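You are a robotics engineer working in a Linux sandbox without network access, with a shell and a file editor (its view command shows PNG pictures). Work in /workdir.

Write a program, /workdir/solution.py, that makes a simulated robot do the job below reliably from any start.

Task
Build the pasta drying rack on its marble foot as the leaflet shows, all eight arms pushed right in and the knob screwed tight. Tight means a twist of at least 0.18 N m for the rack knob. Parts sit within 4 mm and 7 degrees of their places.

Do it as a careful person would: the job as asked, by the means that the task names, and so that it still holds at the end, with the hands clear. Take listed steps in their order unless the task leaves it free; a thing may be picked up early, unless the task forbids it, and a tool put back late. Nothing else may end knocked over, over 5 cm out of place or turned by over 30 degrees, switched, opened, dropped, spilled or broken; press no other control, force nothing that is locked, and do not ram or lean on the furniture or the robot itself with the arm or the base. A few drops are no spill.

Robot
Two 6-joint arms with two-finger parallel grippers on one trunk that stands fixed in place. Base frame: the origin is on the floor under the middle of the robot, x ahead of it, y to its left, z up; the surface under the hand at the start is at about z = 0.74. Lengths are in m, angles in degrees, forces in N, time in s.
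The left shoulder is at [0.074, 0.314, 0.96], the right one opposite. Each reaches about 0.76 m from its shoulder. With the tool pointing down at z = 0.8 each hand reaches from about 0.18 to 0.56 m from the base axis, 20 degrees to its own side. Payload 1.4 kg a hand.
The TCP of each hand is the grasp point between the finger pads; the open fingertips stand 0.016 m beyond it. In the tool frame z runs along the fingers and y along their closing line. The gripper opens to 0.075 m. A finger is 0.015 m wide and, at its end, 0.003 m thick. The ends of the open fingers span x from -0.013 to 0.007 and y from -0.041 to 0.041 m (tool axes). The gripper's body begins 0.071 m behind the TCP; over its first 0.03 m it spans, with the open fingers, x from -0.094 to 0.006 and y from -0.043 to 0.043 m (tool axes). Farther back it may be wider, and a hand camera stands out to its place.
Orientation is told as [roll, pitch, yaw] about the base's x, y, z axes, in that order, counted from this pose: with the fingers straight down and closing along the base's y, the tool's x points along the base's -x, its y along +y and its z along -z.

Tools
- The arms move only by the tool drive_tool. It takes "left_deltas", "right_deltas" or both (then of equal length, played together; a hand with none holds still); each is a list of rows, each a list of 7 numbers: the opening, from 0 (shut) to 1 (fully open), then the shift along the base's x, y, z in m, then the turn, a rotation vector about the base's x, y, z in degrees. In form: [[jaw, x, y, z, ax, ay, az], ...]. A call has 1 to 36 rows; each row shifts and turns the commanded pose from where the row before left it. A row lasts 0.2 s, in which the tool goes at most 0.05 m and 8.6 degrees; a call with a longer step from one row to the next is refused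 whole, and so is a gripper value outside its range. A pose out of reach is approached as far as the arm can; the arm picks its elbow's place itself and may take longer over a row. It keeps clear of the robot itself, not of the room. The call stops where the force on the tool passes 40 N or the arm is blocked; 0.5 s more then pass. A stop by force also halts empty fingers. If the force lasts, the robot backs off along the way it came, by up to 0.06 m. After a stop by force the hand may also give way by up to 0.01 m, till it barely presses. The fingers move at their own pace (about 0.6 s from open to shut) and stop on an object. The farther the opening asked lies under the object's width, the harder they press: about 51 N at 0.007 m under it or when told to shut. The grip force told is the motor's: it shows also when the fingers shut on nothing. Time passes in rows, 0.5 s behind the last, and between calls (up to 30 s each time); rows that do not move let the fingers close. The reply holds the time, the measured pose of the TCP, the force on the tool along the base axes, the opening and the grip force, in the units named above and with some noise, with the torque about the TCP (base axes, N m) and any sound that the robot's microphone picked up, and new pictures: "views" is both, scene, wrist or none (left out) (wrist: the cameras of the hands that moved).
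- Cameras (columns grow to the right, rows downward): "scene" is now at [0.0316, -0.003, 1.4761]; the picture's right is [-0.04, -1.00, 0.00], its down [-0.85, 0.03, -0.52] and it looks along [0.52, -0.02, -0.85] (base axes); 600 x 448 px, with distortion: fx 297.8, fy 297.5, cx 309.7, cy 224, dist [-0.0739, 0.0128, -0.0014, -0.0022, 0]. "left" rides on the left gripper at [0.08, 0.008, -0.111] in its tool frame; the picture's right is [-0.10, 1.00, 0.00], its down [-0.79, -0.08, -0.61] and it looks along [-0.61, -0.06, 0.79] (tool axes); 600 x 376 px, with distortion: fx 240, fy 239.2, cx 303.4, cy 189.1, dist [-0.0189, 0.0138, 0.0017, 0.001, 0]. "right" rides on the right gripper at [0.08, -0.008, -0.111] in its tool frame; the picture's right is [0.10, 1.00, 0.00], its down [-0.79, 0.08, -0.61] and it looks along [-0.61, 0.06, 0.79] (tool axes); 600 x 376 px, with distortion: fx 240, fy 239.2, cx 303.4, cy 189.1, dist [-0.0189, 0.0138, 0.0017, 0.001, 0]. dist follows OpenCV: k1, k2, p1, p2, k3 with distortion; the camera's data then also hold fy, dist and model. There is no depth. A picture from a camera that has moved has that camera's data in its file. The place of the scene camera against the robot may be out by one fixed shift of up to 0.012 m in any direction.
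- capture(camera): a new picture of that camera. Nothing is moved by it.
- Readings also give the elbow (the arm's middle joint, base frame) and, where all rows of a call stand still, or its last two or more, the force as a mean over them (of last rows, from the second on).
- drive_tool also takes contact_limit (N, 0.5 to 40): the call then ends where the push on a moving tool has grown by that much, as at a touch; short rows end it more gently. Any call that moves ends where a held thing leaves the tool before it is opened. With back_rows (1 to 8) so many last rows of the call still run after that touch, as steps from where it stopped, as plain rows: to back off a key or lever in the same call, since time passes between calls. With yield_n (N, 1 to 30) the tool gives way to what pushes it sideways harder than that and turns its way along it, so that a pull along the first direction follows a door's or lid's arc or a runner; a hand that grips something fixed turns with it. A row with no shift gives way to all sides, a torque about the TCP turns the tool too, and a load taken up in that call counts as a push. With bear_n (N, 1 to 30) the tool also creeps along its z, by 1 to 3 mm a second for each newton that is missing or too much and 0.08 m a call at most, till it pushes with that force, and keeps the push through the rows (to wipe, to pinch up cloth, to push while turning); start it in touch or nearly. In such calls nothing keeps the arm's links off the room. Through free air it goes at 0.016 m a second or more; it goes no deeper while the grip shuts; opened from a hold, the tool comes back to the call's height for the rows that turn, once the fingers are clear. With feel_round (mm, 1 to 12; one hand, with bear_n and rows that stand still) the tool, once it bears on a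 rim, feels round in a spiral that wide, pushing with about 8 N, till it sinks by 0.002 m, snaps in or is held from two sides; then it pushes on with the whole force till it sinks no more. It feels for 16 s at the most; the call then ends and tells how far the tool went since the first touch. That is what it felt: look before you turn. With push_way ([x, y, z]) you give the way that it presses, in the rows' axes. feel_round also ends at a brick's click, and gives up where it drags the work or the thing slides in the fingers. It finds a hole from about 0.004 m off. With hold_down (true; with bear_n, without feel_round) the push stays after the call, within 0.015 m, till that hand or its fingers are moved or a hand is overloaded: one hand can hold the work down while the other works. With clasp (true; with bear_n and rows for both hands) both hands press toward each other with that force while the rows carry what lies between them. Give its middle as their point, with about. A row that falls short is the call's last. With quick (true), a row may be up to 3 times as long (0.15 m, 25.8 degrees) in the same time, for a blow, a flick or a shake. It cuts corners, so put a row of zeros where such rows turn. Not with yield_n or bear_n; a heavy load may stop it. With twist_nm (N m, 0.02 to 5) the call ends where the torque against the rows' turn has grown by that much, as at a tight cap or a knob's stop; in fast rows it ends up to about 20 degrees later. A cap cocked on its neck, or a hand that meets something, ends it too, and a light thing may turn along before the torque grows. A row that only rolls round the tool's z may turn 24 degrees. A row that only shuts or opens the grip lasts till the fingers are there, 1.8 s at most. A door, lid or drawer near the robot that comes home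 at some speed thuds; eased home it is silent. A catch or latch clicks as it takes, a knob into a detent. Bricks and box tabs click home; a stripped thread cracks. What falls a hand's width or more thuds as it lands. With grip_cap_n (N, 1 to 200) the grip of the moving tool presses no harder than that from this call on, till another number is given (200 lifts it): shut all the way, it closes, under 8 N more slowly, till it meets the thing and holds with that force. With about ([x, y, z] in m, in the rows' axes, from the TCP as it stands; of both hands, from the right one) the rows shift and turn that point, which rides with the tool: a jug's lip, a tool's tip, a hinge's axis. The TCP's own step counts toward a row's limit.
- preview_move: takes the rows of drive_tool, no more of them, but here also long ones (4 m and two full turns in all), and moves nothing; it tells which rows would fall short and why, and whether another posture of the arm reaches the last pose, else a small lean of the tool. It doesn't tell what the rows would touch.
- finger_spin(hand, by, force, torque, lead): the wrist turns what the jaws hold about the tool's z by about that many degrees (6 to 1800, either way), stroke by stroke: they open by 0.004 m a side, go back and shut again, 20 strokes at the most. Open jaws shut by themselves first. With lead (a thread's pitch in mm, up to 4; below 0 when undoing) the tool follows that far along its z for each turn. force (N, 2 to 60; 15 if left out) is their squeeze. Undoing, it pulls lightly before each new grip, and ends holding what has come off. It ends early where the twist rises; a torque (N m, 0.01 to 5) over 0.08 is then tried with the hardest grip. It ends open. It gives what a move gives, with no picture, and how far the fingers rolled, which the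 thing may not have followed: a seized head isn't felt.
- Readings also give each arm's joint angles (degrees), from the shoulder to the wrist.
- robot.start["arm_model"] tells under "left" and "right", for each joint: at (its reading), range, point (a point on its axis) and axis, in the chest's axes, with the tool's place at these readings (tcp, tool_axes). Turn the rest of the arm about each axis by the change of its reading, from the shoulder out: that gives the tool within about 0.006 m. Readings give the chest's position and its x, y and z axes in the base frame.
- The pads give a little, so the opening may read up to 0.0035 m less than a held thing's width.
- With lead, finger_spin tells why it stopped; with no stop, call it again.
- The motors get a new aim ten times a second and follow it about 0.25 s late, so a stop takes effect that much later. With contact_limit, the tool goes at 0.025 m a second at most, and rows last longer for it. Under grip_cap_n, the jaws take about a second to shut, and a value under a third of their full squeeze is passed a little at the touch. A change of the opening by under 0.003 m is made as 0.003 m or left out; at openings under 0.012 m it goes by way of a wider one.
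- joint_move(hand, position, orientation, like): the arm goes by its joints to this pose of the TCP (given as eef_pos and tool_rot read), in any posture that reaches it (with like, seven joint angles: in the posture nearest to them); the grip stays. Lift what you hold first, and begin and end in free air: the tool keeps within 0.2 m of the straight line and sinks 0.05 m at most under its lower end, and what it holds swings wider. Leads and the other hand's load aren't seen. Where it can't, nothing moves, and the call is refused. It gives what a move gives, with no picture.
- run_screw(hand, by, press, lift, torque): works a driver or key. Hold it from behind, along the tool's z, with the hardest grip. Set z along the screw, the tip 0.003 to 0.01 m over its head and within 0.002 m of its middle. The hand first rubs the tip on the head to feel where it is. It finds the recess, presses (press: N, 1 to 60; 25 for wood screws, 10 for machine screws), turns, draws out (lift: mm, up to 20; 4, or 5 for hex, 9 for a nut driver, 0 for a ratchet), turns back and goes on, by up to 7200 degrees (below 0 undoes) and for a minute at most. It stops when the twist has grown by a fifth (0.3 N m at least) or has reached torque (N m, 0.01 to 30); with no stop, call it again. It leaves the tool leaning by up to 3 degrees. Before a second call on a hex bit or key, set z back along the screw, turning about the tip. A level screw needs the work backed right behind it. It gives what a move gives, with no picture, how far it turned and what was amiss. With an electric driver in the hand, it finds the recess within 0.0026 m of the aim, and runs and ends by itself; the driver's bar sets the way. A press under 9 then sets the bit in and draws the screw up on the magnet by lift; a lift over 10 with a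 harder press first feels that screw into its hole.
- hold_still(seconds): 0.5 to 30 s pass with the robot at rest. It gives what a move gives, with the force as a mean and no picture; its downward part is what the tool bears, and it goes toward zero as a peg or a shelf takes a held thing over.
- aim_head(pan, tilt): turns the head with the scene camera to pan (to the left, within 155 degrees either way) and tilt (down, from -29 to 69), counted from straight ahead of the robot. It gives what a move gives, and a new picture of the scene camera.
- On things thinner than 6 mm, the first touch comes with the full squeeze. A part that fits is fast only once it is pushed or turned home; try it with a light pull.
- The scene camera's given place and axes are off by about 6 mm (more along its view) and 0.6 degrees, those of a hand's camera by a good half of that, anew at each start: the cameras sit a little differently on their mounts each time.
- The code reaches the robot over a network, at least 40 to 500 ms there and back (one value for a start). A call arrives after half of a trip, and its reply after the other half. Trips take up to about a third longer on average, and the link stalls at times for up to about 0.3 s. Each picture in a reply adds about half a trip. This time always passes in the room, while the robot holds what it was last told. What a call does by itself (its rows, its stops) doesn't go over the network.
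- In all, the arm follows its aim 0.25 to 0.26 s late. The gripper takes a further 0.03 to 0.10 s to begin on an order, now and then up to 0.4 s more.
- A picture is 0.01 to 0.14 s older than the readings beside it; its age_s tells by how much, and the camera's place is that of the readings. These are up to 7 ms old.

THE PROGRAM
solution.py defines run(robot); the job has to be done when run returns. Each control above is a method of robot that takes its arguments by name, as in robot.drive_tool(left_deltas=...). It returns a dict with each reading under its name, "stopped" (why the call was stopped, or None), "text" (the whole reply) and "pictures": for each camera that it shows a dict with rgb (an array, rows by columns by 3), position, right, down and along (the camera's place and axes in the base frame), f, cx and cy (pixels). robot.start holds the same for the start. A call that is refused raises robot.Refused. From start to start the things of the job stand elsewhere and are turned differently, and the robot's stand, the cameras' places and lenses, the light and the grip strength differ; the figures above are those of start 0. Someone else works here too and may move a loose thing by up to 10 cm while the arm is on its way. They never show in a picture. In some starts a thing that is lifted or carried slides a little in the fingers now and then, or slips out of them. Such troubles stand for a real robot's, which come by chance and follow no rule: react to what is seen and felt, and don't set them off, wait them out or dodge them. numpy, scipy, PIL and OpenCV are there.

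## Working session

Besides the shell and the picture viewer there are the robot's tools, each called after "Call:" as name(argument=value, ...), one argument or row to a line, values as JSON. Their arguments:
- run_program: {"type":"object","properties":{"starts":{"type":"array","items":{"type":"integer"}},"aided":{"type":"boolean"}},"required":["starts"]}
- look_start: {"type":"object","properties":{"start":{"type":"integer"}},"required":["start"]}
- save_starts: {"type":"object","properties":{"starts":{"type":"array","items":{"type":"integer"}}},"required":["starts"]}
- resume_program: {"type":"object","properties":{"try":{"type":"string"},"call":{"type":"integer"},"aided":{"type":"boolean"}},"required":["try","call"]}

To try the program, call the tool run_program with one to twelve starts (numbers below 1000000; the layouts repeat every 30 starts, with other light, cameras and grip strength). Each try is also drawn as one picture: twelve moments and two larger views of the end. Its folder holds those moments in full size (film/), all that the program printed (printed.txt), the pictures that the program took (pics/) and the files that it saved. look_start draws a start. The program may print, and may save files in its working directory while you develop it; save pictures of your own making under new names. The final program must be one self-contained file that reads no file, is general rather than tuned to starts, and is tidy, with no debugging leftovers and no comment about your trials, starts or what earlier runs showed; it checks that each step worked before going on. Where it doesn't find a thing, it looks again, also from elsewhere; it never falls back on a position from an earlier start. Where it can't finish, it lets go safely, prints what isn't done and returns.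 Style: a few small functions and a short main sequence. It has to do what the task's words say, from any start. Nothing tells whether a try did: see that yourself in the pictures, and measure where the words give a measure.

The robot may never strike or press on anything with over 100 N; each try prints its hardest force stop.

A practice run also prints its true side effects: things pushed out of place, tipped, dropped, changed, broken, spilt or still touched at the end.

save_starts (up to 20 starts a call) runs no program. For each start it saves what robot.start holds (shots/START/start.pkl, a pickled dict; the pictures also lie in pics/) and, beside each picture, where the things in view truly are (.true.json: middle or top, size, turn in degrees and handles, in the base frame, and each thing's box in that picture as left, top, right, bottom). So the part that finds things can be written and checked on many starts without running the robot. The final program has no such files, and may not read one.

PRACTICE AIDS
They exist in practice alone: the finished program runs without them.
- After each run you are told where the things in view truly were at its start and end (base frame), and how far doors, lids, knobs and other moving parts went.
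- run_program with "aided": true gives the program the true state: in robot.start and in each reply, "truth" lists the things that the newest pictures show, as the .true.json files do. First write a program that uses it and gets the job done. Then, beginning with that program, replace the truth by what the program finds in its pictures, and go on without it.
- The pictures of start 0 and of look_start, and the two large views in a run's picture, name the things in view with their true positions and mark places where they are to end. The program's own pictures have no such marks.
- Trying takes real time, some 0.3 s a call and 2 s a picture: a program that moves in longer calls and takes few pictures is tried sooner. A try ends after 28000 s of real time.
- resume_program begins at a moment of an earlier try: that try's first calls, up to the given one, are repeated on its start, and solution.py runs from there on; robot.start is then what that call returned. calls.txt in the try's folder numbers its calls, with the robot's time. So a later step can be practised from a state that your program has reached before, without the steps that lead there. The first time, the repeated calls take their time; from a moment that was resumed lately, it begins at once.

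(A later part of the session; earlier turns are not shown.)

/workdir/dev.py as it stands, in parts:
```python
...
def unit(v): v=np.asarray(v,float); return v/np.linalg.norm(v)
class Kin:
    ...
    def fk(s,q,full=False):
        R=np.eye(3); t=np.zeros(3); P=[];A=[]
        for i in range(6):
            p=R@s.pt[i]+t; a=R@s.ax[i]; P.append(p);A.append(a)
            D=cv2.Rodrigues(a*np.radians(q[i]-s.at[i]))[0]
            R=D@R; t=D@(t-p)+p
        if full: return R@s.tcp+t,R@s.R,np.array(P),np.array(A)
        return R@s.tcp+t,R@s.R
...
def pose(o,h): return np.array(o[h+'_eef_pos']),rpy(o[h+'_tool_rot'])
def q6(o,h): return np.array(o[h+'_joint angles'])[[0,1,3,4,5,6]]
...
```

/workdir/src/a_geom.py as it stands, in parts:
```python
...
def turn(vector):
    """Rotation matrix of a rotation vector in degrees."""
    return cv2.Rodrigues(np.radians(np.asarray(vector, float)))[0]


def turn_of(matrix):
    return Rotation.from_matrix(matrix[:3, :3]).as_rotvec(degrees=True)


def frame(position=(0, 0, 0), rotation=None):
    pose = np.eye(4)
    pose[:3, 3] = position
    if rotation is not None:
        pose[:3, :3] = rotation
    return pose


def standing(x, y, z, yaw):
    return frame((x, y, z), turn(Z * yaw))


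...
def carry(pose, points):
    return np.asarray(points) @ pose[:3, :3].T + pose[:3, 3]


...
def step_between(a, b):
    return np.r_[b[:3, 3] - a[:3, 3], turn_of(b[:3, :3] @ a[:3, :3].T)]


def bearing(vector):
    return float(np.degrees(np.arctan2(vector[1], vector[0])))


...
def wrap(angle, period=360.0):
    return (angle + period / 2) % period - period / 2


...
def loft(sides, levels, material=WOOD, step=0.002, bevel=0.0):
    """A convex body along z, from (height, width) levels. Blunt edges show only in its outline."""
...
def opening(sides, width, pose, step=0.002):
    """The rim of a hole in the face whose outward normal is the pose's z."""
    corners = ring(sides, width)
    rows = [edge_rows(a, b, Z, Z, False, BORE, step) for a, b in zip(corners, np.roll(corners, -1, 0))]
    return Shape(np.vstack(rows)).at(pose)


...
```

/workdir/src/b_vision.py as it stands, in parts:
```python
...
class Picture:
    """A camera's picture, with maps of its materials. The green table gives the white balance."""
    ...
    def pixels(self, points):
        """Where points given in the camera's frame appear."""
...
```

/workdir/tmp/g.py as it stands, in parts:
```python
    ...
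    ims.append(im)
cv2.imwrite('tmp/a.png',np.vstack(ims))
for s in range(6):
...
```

View /workdir/tmp/m0.png

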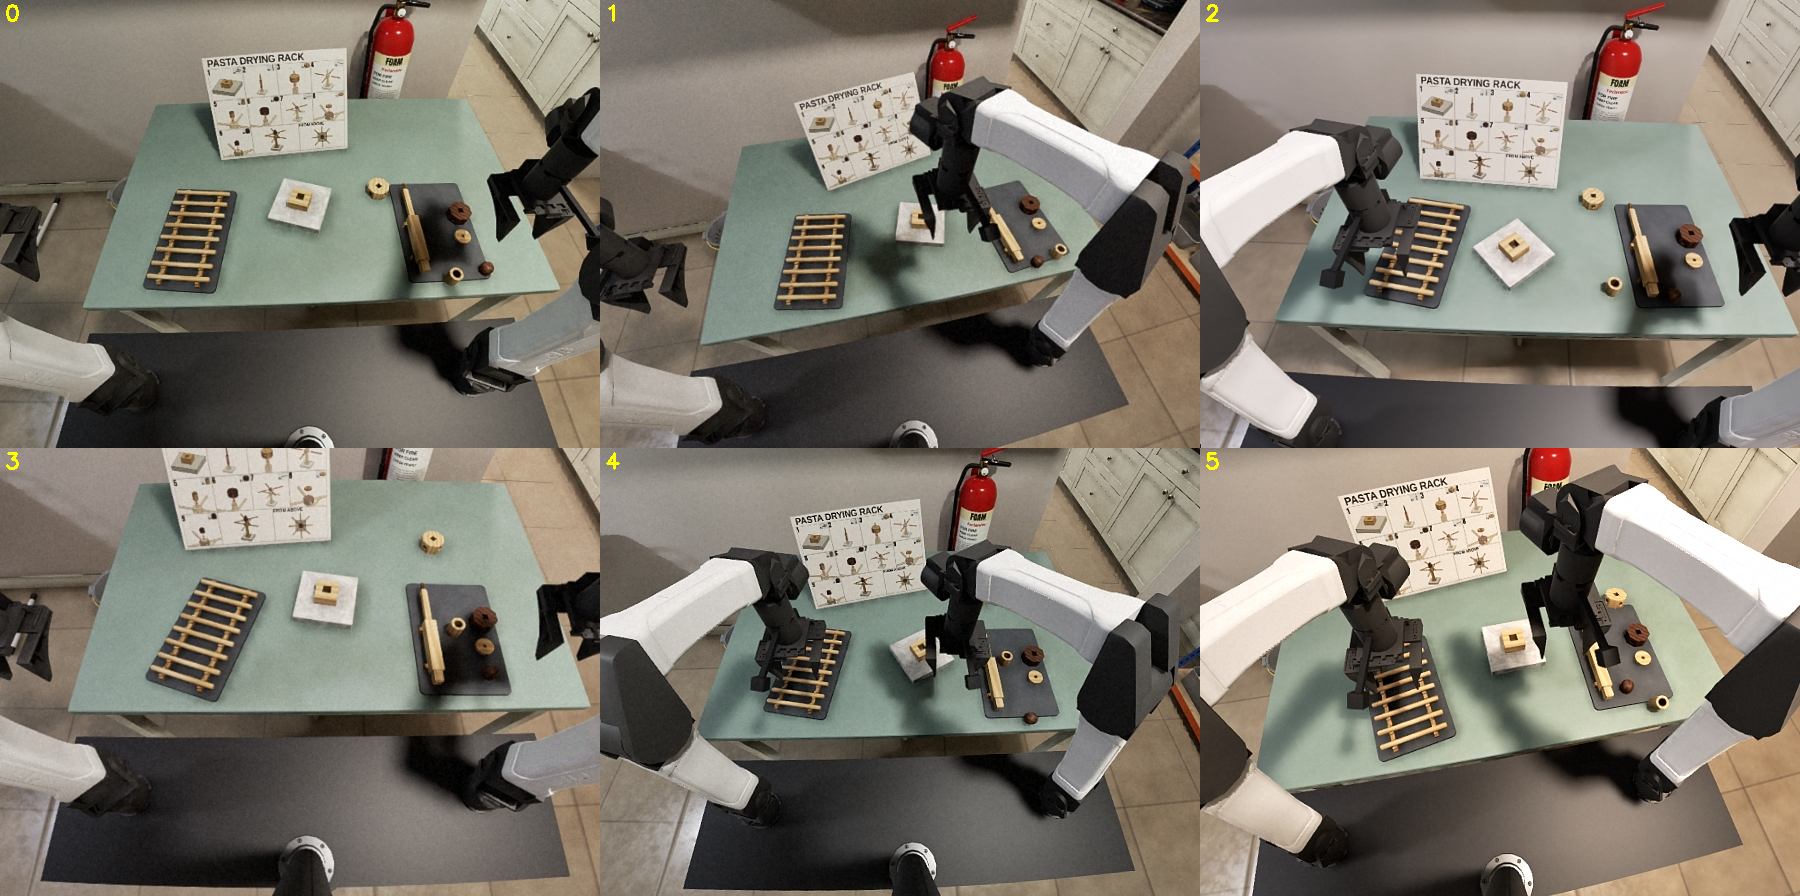

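```bash
cd /workdir; cat > tmp/k2.py <<'E'
exec(open('/workdir/tmp/base.py').read())
np.set_printoptions(precision=4,suppress=True,linewidth=200)
for s in (0,7,13):
  st=pickle.load(open(f'shots/{s}/start.pkl','rb'))
  print(s,st['chest position'],st['head pan, tilt'] if 'head pan, tilt' in st else [k for k in st])
  for h in('right','left'):
    K=Kin(st,h); p,R,P,A=K.fk([0,0,90,0,90,0],True)
    if s==0: print(h,p,'\n',R,'\n',P,'\n',A)
    p,R=K.fk(q6(st,h)); p1,R1=rpose(st,h); print(p-p1,turn_of(R@R1.T))
    pic=Picture(st['pictures'][h]); print(inv(frame(p1,R1))@pic.pose[:,3])
print({k:v for k,v in st['pictures']['left'].items() if k!='rgb'})
E
python3 tmp/k2.py; python3 - <<'E'
import json,numpy as np
np.set_printoptions(precision=3,suppress=True,linewidth=200)
for s in range(30):
    T=json.load(open(f'/workdir/shots/{s}/pics/000_scene.true.json'))['things']
    g=lambda n:[t for t in T if t['name']==n]
    f=lambda n:(' '.join('%.3f'%v for v in g(n)[0]['centre'])+' %4d'%g(n)[0]['yaw']) if g(n) else '-'*24
    d=np.array([t['centre'] for t in g('rack arm')])
    print(s,'|foot',f('marble foot')[:13],'|post',f('rack post')[:13],'|LH',f('light hub'),'|DH',f('dark hub')[:19],'|sp',f('wooden spacer')[:19],'|kn',f('rack knob')[:19],'|d',len(d),d[0,:2],d[-1,:2])
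print(set(t['name'] for t in T))
E
```

```text
0 [-0.0001, -0.0, 0.9598] [-2.3, 58.5]
right [ 0.5651 -0.3     1.2398] 
 [[-0.0001  0.      1.    ]
 [-0.0001  1.     -0.    ]
 [-1.     -0.0001 -0.0001]] 
 [[ 0.0599 -0.3     0.9189]
 [ 0.0799 -0.3     0.9598]
 [ 0.0799 -0.3     1.2238]
 [ 0.3248 -0.3     1.2838]
 [ 0.3988 -0.3     1.3234]
 [ 0.4341 -0.3     1.2838]] 
 [[ 0.      0.      1.    ]
 [ 0.      1.      0.    ]
 [ 0.      1.      0.    ]
 [ 0.      1.      0.    ]
 [-0.0001  0.     -1.    ]
 [ 1.     -0.     -0.0001]]
[ 0.      0.0002 -0.0001] [ 0.0259 -0.0774  0.0013]
[ 0.0798 -0.0091 -0.1109  1.    ]
left [0.5652 0.3    1.2397] 
 [[-0.0001 -0.0001  1.    ]
 [ 0.      1.      0.0001]
 [-1.      0.     -0.0001]] 
 [[0.0599 0.3    0.9189]
 [0.0799 0.3    0.9598]
 [0.0799 0.3    1.2238]
 [0.3249 0.3    1.2838]
 [0.399  0.3    1.3233]
 [0.4342 0.3    1.2838]] 
 [[ 0.      0.     -1.    ]
 [-0.0001  1.      0.    ]
 [-0.0001  1.     -0.    ]
 [-0.0001  1.      0.    ]
 [ 0.0001  0.      1.    ]
 [-1.     -0.0001  0.0001]]
[-0.     -0.0002  0.    ] [-0.0417 -0.0086 -0.0939]
[ 0.0794  0.0087 -0.1109  1.    ]
7 [0.0001, 0.0001, 0.9599] [-16.5, 63.0]
[-0.      0.0001 -0.0001] [ 0.0063  0.031  -0.0731]
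[ 0.0819 -0.0088 -0.1112  1.    ]
[-0.      0.0002  0.    ] [-0.0211  0.0209  0.0292]
[ 0.0798  0.0067 -0.1108  1.    ]
13 [-0.0001, 0.0001, 0.9601] [-7.7, 51.5]
[-0.0002 -0.0003 -0.0001] [-0.0036  0.0188  0.0074]
[ 0.0807 -0.0094 -0.1112  1.    ]
[-0.0003  0.0002  0.0005] [ 0.0922 -0.0621 -0.0005]
[ 0.0795  0.0078 -0.1109  1.    ]
{'position': array([0.2014, 0.4427, 1.0765]), 'right': array([0.0951, 0.9954, 0.0078]), 'down': array([ 0.789 , -0.0801,  0.6093]), 'along': array([ 0.6071, -0.0518, -0.7929]), 'f': 240.0, 'cx': 303.4, 'cy': 189.1, 'fy': 239.2, 'dist': array([-0.0189,  0.0138,  0.0017,  0.001 ,  0.    ]), 'model': 'radial', 'age_s': 0.083}
0 |foot 0.539 0.004 0 |post 0.450 -0.305  |LH 0.587 -0.231 0.755   34 |DH 0.485 -0.450 0.763  |sp 0.292 -0.376 0.768  |kn 0.313 -0.475 0.763  |d 8 [0.317 0.315] [0.582 0.291]
1 |foot 0.501 -0.140  |post 0.443 -0.376  |LH 0.587 -0.288 0.755  -95 |DH 0.493 -0.517 0.763  |sp 0.305 -0.520 0.768  |kn 0.293 -0.447 0.763  |d 8 [0.321 0.218] [0.583 0.174]
2 |foot 0.502 0.001 0 |post 0.522 -0.326  |LH 0.693 -0.223 0.755   -3 |DH 0.561 -0.470 0.763  |sp 0.407 -0.239 0.760  |kn 0.386 -0.382 0.763  |d 8 [0.387 0.264] [0.65  0.224]
3 |foot 0.550 -0.052  |post 0.444 -0.300  |LH 0.749 -0.363 0.755   39 |DH 0.477 -0.446 0.763  |sp 0.451 -0.367 0.768  |kn 0.334 -0.432 0.763  |d 8 [0.327 0.287] [0.579 0.202]
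4 |foot 0.509 -0.047  |post 0.450 -0.255  |LH 0.754 -0.275 0.755  146 |DH 0.485 -0.400 0.763  |sp 0.473 -0.307 0.768  |kn 0.279 -0.344 0.760  |d 8 [0.341 0.325] [0.604 0.28 ]
5 |foot 0.490 -0.111  |post 0.423 -0.319  |LH 0.602 -0.453 0.760  100 |DH 0.457 -0.464 0.763  |sp 0.248 -0.441 0.764  |kn 0.308 -0.378 0.763  |d 8 [0.273 0.167] [0.534 0.219]
6 |foot 0.490 0.036 0 |post 0.450 -0.205  |LH 0.684 -0.313 0.755 -155 |DH 0.508 -0.265 0.763  |sp 0.276 -0.335 0.764  |kn 0.347 -0.259 0.763  |d 8 [0.325 0.355] [0.584 0.295]
7 |foot 0.550 -0.110  |post 0.450 -0.405  |LH 0.675 -0.331 0.755 -120 |DH 0.499 -0.501 0.763  |sp 0.342 -0.337 0.760  |kn 0.343 -0.568 0.763  |d 8 [0.322 0.201] [0.585 0.156]
8 |foot 0.552 -0.047  |post 0.454 -0.280  |LH 0.579 -0.415 0.763  -35 |DH 0.325 -0.423 0.763  |sp 0.458 -0.200 0.760  |kn 0.302 -0.326 0.763  |d 8 [0.319 0.265] [0.578 0.325]
9 |foot 0.525 -0.034  |post 0.477 -0.270  |LH 0.754 -0.356 0.755  -80 |DH 0.511 -0.415 0.763  |sp 0.422 -0.328 0.768  |kn 0.333 -0.408 0.763  |d 8 [0.375 0.183] [0.633 0.244]
10 |foot 0.515 -0.223  |post 0.472 -0.396  |LH 0.641 -0.556 0.760   87 |DH 0.496 -0.543 0.763  |sp 0.313 -0.544 0.768  |kn 0.355 -0.492 0.763  |d 8 [0.313 0.137] [0.576 0.177]
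11 |foot 0.561 -0.040  |post 0.500 -0.255  |LH 0.753 -0.361 0.755  -36 |DH 0.535 -0.400 0.763  |sp 0.479 -0.202 0.764  |kn 0.326 -0.341 0.759  |d 8 [0.368 0.26 ] [0.631 0.3  ]
12 |foot 0.513 -0.135  |post 0.520 -0.368  |LH 0.694 -0.454 0.760   33 |DH 0.546 -0.515 0.763  |sp 0.527 -0.303 0.760  |kn 0.394 -0.424 0.763  |d 8 [0.392 0.142] [0.655 0.107]
13 |foot 0.552 -0.186  |post 0.457 -0.346  |LH 0.597 -0.477 0.763   45 |DH 0.463 -0.407 0.763  |sp 0.334 -0.495 0.768  |kn 0.280 -0.441 0.759  |d 8 [0.323 0.178] [0.588 0.16 ]
14 |foot 0.549 -0.127  |post 0.440 -0.288  |LH 0.619 -0.476 0.759    4 |DH 0.320 -0.347 0.763  |sp 0.488 -0.365 0.768  |kn 0.292 -0.439 0.763  |d 8 [0.309 0.231] [0.573 0.268]
15 |foot 0.516 -0.114  |post 0.480 -0.360  |LH 0.620 -0.510 0.763   25 |DH 0.528 -0.513 0.763  |sp 0.448 -0.416 0.768  |kn 0.352 -0.454 0.763  |d 8 [0.362 0.249] [0.627 0.226]
16 |foot 0.503 -0.001  |post 0.508 -0.325  |LH 0.608 -0.221 0.755   52 |DH 0.546 -0.469 0.763  |sp 0.471 -0.398 0.768  |kn 0.389 -0.391 0.763  |d 8 [0.36  0.231] [0.626 0.225]
17 |foot 0.486 -0.157  |post 0.500 -0.405  |LH 0.625 -0.560 0.763   50 |DH 0.366 -0.571 0.763  |sp 0.520 -0.475 0.768  |kn 0.381 -0.335 0.755  |d 8 [0.387 0.131] [0.653 0.12 ]
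18 |foot 0.496 -0.022  |post 0.487 -0.285  |LH 0.753 -0.281 0.755  -92 |DH 0.520 -0.431 0.763  |sp 0.488 -0.348 0.768  |kn 0.333 -0.388 0.763  |d 8 [0.388 0.309] [0.649 0.26 ]
19 |foot 0.487 0.049 0 |post 0.500 -0.205  |LH 0.776 -0.368 0.755  127 |DH 0.535 -0.350 0.763  |sp 0.569 -0.140 0.760  |kn 0.329 -0.298 0.760  |d 8 [0.362 0.34 ] [0.628 0.326]
20 |foot 0.511 0.016 0 |post 0.443 -0.335  |LH 0.676 -0.349 0.755 -175 |DH 0.485 -0.391 0.763  |sp 0.368 -0.237 0.760  |kn 0.320 -0.455 0.763  |d 8 [0.339 0.283] [0.604 0.263]
21 |foot 0.609 0.037 0 |post 0.531 -0.201  |LH 0.681 -0.302 0.763  -45 |DH 0.569 -0.346 0.763  |sp 0.533 -0.264 0.768  |kn 0.385 -0.304 0.763  |d 8 [0.418 0.345] [0.678 0.291]
22 |foot 0.494 -0.050  |post 0.445 -0.393  |LH 0.634 -0.273 0.755   21 |DH 0.404 -0.456 0.763  |sp 0.462 -0.305 0.760  |kn 0.329 -0.519 0.763  |d 8 [0.331 0.232] [0.588 0.161]
23 |foot 0.520 0.066 0 |post 0.492 -0.262  |LH 0.734 -0.188 0.755    7 |DH 0.523 -0.408 0.763  |sp 0.498 -0.188 0.760  |kn 0.367 -0.417 0.763  |d 8 [0.4   0.397] [0.649 0.303]
24 |foot 0.546 -0.059  |post 0.515 -0.375  |LH 0.650 -0.521 0.763  151 |DH 0.539 -0.522 0.763  |sp 0.562 -0.288 0.760  |kn 0.371 -0.493 0.763  |d 8 [0.382 0.22 ] [0.648 0.205]
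25 |foot 0.595 -0.130  |post 0.487 -0.305  |LH 0.739 -0.360 0.755  133 |DH 0.520 -0.450 0.763  |sp 0.523 -0.364 0.768  |kn 0.365 -0.469 0.763  |d 8 [0.369 0.17 ] [0.635 0.159]
26 |foot 0.551 -0.082  |post 0.452 -0.372  |LH 0.582 -0.459 0.763  -93 |DH 0.479 -0.519 0.763  |sp 0.307 -0.292 0.760  |kn 0.345 -0.420 0.763  |d 8 [0.326 0.23 ] [0.592 0.231]
27 |foot 0.522 -0.040  |post 0.500 -0.255  |LH 0.732 -0.210 0.755 -160 |DH 0.535 -0.400 0.763  |sp 0.370 -0.425 0.768  |kn 0.337 -0.195 0.755  |d 8 [0.372 0.258] [0.629 0.327]
28 |foot 0.495 -0.004  |post 0.497 -0.326  |LH 0.774 -0.324 0.755  -54 |DH 0.523 -0.473 0.763  |sp 0.495 -0.246 0.760  |kn 0.351 -0.439 0.763  |d 8 [0.375 0.211] [0.636 0.263]
29 |foot 0.525 -0.110  |post 0.429 -0.360  |LH 0.708 -0.339 0.755  160 |DH 0.493 -0.290 0.755  |sp 0.493 -0.418 0.768  |kn 0.300 -0.431 0.763  |d 8 [0.316 0.122] [0.582 0.134]
{'rack arm', 'marble foot', 'wooden spacer', 'wooden washer', 'hub board', 'rack knob', 'light hub', 'dark hub', 'rack post'}
```

```bash
cd /workdir; mkdir -p old; cp src/*.py old/; 
cat > src/c_parts.py <<'E'
# ---------------------------------------------------------------- the parts of the rack (m)

TABLE = 0.74
SOCKET_FLOOR, BLOCK_TOP = 0.024, 0.052
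SHOULDER, SPINDLE_TOP, POST_TOP = 0.1615, 0.261, 0.283
HUB_FACE, ARM_END, HOLE_DEPTH = 0.030, 0.080, 0.020
ALONG_X = frame(rotation=turn(Y * 90))


def hub_shape(hole_angle):
    shape = loft(8, [(-0.015, 0.0602), (0.015, 0.0602)]) + opening(4, 0.0149, frame(Z * 0.015))
    for k in range(4):
        shape += opening(16, 0.013, standing(0, 0, 0, hole_angle + 90 * k) @ frame(X * HUB_FACE) @ ALONG_X)
    return shape


FOOT = (loft(4, [(0, 0.15), (SOCKET_FLOOR, 0.15)], STONE, 0.004, 0.0022)
        + loft(4, [(SOCKET_FLOOR, 0.056), (BLOCK_TOP, 0.056)]) + opening(4, 0.021, frame(Z * BLOCK_TOP)))
POST = (loft(4, [(0, 0.0164), (0.003, 0.02), (0.028, 0.02)])
        + loft(4, [(0.028, 0.028), (SHOULDER, 0.028)], bevel=0.0009)
        + loft(4, [(SHOULDER, 0.014), (SPINDLE_TOP - 0.004, 0.014), (SPINDLE_TOP, 0.0094)])
        + loft(16, [(SPINDLE_TOP, 0.008), (POST_TOP, 0.008)]))
LIGHT_HUB, DARK_HUB = hub_shape(0), hub_shape(45)
SPACER = loft(32, [(-0.02, 0.034), (0.02, 0.034)]) + opening(24, 0.0205, frame(Z * 0.02))
WASHER = loft(32, [(-0.004, 0.044), (0.004, 0.044)]) + opening(12, 0.0092, frame(Z * 0.004))
KNOB = loft(24, [(-0.015, 0.03), (-0.008, 0.034), (0.006, 0.034), (0.012, 0.024), (0.015, 0.008)])
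DOWEL = loft(24, [(-ARM_END, 0.009), (0.0015 - ARM_END, 0.012), (ARM_END - 0.0015, 0.012), (ARM_END, 0.009)],
             step=0.003).at(ALONG_X)
E
cat > src/d_arm.py <<'E'
# ---------------------------------------------------------------- an arm's build

UPPER_ARM, FOREARM, WRIST_LINK = np.array([0, 0, 0.264]), np.array([0.245, 0, 0.06]), 0.074
WRIST_TO_TCP = np.array([0.044, 0, 0.166])
JOINT_RANGE = np.array([[-140, 140], [-88, 118], [-88, 85], [-88, 88], [-88, 88], [-118, 118]], float)
JOINT_AXES = (Z, Y, Y, Y, Z, X)
LINKS = (0.02 * X, UPPER_ARM, FOREARM, WRIST_LINK * X, 0 * X, turn(Y * 90) @ WRIST_TO_TCP)
FULL_GAP = 0.075


def shoulder(side):
    return np.array([0.06, 0.3 * side, 0.96])


def linkage(joints, side):
    """The tool's pose, with a point on each joint's axis and those axes."""
    rotation, points, axes = np.eye(3), [shoulder(side)], []
    for angle, axis, link in zip(joints, JOINT_AXES, LINKS):
        axes.append(rotation @ axis)
        rotation = rotation @ turn(axis * angle)
        points.append(points[-1] + rotation @ link)
    return frame(points[-1], rotation @ ALONG_X[:3, :3]), np.array(points[:-1]), np.array(axes)


def joints_for(pose, side):
    """Joint angles for a tool pose, and the degrees to spare to the nearest limit (below 0: out of reach)."""
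    wrist = carry(pose, -WRIST_TO_TCP) - shoulder(side)
    swing = bearing(wrist)
    back = turn(Z * -swing)
    tool = back @ pose[:3, :3] @ ALONG_X[:3, :3].T
    pitch, yaw = np.degrees([np.arctan2(-tool[2, 0], tool[0, 0]), np.arcsin(np.clip(tool[1, 0], -1, 1))])
    roll = np.degrees(np.arctan2(-tool[1, 2], tool[1, 1]))
    far, _, high = back @ wrist - LINKS[0] - turn(Y * pitch) @ LINKS[3]
    span, upper, fore = np.hypot(far, high), UPPER_ARM[2], np.linalg.norm(FOREARM)
    cosines = [(upper ** 2 + span ** 2 - fore ** 2) / (2 * upper * span),
               (span ** 2 - upper ** 2 - fore ** 2) / (2 * upper * fore)]
    lift, bend = np.degrees(np.arccos(np.clip(cosines, -1, 1)))
    lean, elbow = bearing((high, far)) - lift, bend - bearing(FOREARM[::-2])
    joints = np.array([swing, lean, elbow, wrap(pitch - lean - elbow), yaw, roll])
    spare = np.minimum(joints - JOINT_RANGE[:, 0], JOINT_RANGE[:, 1] - joints).min()
    return joints, min(spare, (upper + fore - span - 0.006) * 1000)


def beads(a, b, radius, spacing=1.0):
    count = int(np.ceil(np.linalg.norm(np.subtract(b, a)) / radius / spacing)) + 1
    return np.c_[np.linspace(a, b, count), np.full(count, radius)]


FINGER = np.vstack([beads((0.007 - r, r, z), (far + r, r, z), r, 1.3) for z, far, r in (
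    (0.014, -0.001, 0.002), (0.010, -0.005, 0.0025), (0.005, -0.009, 0.003), (0.0, -0.014, 0.004),
    (-0.006, -0.022, 0.005), (-0.013, -0.032, 0.0065), (-0.021, -0.046, 0.009), (-0.032, -0.075, 0.012))])
PALM = np.vstack([beads((x, -0.045, -0.058), (x, 0.045, -0.058), 0.021) for x in (-0.012, -0.044, -0.076)]
                 + [beads((-0.044, 0, -0.09), (-0.044, 0, -0.18), 0.033)])


def hand_balls(gap, side):
    """Balls (x, y, z, radius) that fill the gripper and its camera, in the tool's frame."""
    finger = FINGER + [0, gap / 2, 0, 0]
    camera = np.array([0.085, 0.008 * side, -0.12])
    return np.vstack([finger, finger * [1, -1, 1, 1], PALM, beads(camera, (-0.01, 0, -0.1), 0.01), [*camera, 0.022]])


def link_balls(joints, side):
    _, points, axes = linkage(joints, side)
    return np.vstack([beads(points[1], points[2], 0.05), beads(points[2], points[3], 0.045),
                      beads(points[4], points[4] + 0.05 * axes[4], 0.036)])


def moved(balls, pose):
    return np.c_[carry(pose, balls[:, :3]), balls[:, 3]]
E
cat > tmp/base.py <<'E'
import sys; sys.path.insert(0,'/workdir')
import pickle, json, time, glob
for f in sorted(glob.glob('/workdir/src/[a-z]_*.py')): exec(compile(open(f).read(),f,'exec'))
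from dev import pose as rpose, q6, Kin, Rec
np.set_printoptions(precision=2,suppress=True,linewidth=200)
def tile(ims,cols,w,h,out='tmp/a.png',labels=None):
    T=[]
    for k,im in enumerate(ims):
        s=min(w/im.shape[1],h/im.shape[0]); im=cv2.resize(im,None,fx=s,fy=s,interpolation=cv2.INTER_AREA if s<1 else cv2.INTER_CUBIC)[:h,:w]
        c=np.zeros((h,w,3),np.uint8); c[:im.shape[0],:im.shape[1]]=im
        if labels: cv2.putText(c,str(labels[k]),(4,16),0,0.5,(0,255,255),1)
        T.append(c)
    while len(T)%cols: T.append(T[0]*0)
    cv2.imwrite(out,np.vstack([np.hstack(T[i:i+cols]) for i in range(0,len(T),cols)]))
def bright(pic,sc=1,gamma=0.7):
    return cv2.resize((255*(pic.rgb[:,:,::-1]/255)**gamma).astype(np.uint8),None,fx=sc,fy=sc,interpolation=cv2.INTER_CUBIC)
def draw_balls(im,pic,B,sc):
    B=moved(B,inv(pic.pose)); m=np.zeros(im.shape[:2],np.uint8)
    for b in B:
        if b[2]<b[3]+0.005 or np.abs(b[:2]/b[2]).max()>1.7: continue
        d=unit(b[:3]); u=unit(np.cross(d,X)); v=np.cross(d,u); a=np.linspace(0,6.28,16)[:,None]
        cv2.fillPoly(m,[((pic.pixels(b[:3]+b[3]*(u*np.cos(a)+v*np.sin(a)))+0.5)*sc).astype(np.int32)],1)
    cv2.drawContours(im,cv2.findContours(m,cv2.RETR_LIST,cv2.CHAIN_APPROX_NONE)[0],-1,(0,0,255),1)
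    return im
E
cat > tmp/k3.py <<'E'
exec(open('/workdir/tmp/base.py').read())
ims=[]
log=pickle.load(open('runs/004_start0/log.pkl','rb'))
def B(o):
    out=[]
    for h,s in(('left',1),('right',-1)):
        T=frame(*rpose(o,h)); q,sp=joints_for(T,s)
        out+=[moved(hand_balls(o[h+'_finger_gap'],s),T),link_balls(q,s)]
    return np.vstack(out)
for s in (1,4,5):
    st=pickle.load(open(f'shots/{s}/start.pkl','rb'))
    for h,sd in(('left',1),('right',-1)):
        T=frame(*rpose(st,h)); q,sp=joints_for(T,sd); print(q,sp,q6(st,h),step_between(linkage(q,sd)[0],T))
    pic=Picture(st['pictures']['scene']); ims.append(draw_balls(bright(pic,1.5,0.5),pic,B(st),1.5))
pic=Picture(st['pictures']['right']); ims.append(draw_balls(bright(pic,1.5,0.5),pic,B(st),1.5))
tile(ims,2,900,672); print(len(B(st)))
for r in('004_start0','005_start0','006_start0','007_start0','008_start3'):
    log=pickle.load(open(f'runs/{r}/log.pkl','rb')); print(r,[(i,list(o.get('pictures',{})),o.get('left_finger_gap'),o.get('right_finger_gap')) for i,(n,k,o) in enumerate(log) if o.get('pictures')][:40])
E
python3 tmp/k3.py | cut -c1-1500
```

```text
[29.63  5.29 12.59 72.09  0.45 29.53] 15.906176018421775 [-29.6   5.4 102.5  72.2  90.5 -29.5] [ 0.  0.  0. -0.  0. -0.]
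[27.79 10.94 -7.37 86.38  0.31 27.59] 1.622437648860057 [27.8 10.9 82.6 86.4 89.7 27.7] [-0. -0.  0.  0. -0.  0.]
[-12.36   8.09   9.08  72.65   0.14 -12.26] 15.34853797513182 [12.4  8.2 98.9 72.8 90.1 12.2] [ 0. -0.  0. -0. -0. -0.]
[33.22 19.71 -5.51 75.63  0.25 33.22] 12.365498188871356 [33.2 19.7 84.4 75.7 89.8 33.2] [ 0. -0. -0.  0. -0. -0.]
[-28.91  12.07   4.33  73.43   0.1  -28.81] 14.573781879603217 [28.9 12.1 94.2 73.5 90.1 28.8] [ 0.  0. -0.  0.  0.  0.]
[26.18  8.26 -5.27 87.06  0.13 25.98] 0.9389302539018445 [26.2  8.2 84.7 87.1 89.8 26. ] [-0.  0. -0.  0. -0. -0.]
234
004_start0 [(0, ['scene', 'right', 'left'], 0.075, 0.075), (1, ['right'], 0.075, 0.075), (7, ['right'], 0.075, 0.075), (8, ['right'], 0.075, 0.075), (9, ['right'], 0.075, 0.075), (10, ['right'], 0.075, 0.075), (11, ['right'], 0.075, 0.075), (12, ['right'], 0.075, 0.075), (13, ['right'], 0.075, 0.075), (14, ['right'], 0.075, 0.075), (15, ['right'], 0.075, 0.075), (16, ['right'], 0.075, 0.075), (17, ['right'], 0.075, 0.075), (18, ['right'], 0.075, 0.075), (19, ['right'], 0.075, 0.075), (20, ['right'], 0.075, 0.075), (21, ['left'], 0.075, 0.075), (22, ['left'], 0.075, 0.075), (23, ['left'], 0.075, 0.075), (24, ['left'], 0.075, 0.075), (25, ['left'], 0.075, 0.075), (26, ['left'], 0.075, 0.075), (27, ['scene', 'left'], 0.075, 0.075)]
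005_start0 [(0, ['scene', 'right', 'left'], 0.075, 0.075), (3, ['right'], 0.075, 0.075), (5, ['right'], None, None), (7, ['right'], None, None), (9, ['right'], None, None), (11, ['left'], 0.075, 0.075), (13, ['left'], None, None), (15, ['left'], None, None), (17, ['left'], None, None), (20, ['left'], 0.075, 0.075), (22, ['left'], None, None), (24, ['left'], None, None), (26, ['left'], None, None), (29, ['right'], 0.075, 0.075), (30, ['right'], 0.075, 0.075), (31, ['right'], 0.075, 0.075), (32, ['right'], 0.075, 0.075), (33, ['right'], 0.075, 0.075), (34, ['right'], 0.075, 0.075), (35, ['right'], 0.075, 0.075), (36, ['right'], 0.075, 0.075), (37, ['right'], 0.075, 0.075), (38, ['right'], 0.075, 0.075), (39, ['right'], 0.075, 0.075), (40, ['right'], 0.075, 0.075), (41, ['right'], 0.075, 0.075), (42, ['right'], 0.075, 0.075), (43, ['right'], 0.075, 0.075), (44, ['right'], 0.075, 0.075), (45, ['right'], 0.075, 0.075), (46, ['right'], 0.075, 0.075), (47, ['right'], 0.075, 0.075), (48, ['right'], 0.075, 0.075), (49, ['right'], 0.075, 0.075), (50, ['right'], 0.075, 0.075), (52, ['left'], 0.075, 0.075), (53, ['left'], 0.075, 0.075), (54, ['left'], 0.075, 0.075), (55, ['left'], 0.075, 0.075), (56, ['left'], 0.075, 0.075)]
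006_start0 [(0, ['scene', 'right', 'left'], 0.075, 0.075), (5, ['left'], None, None), (7, ['left'], None, None), (9, ['left'], None, None), (11, ['left'], None, None), (13, ['left'], None, None), (16, ['left'], None, None), (17, ['scene'], None, None)]
007_start0 [(0, ['scene', 'right', 'left'], 0.075, 0.075)]
008_start3 [(0, ['scene', 'right', 'left'], 0.075, 0.075), (1, ['scene'], None, None), (4, ['scene'], None, None), (5, ['right'], 0.075, 0.075), (7, ['scene'], None, None), (8, ['right'], 0.075, 0.075), (9, ['right'], 0.075, 0.075), (10, ['right'], 0.075, 0.0564), (11, ['right'], 0.075, 0.0561), (12, ['scene'], None, None), (13, ['right'], 0.075, 0.0561), (14, ['scene'], None, None), (15, ['right'], 0.075, 0.0558), (16, ['scene'], None, None), (17, ['right'], 0.075, 0.0558), (18, ['scene'], None, None), (19, ['right'], 0.075, 0.0558), (20, ['scene'], None, None), (21, ['right'], 0.075, 0.0558), (22, ['scene'], None, None), (26, ['scene'], None, None)]
```

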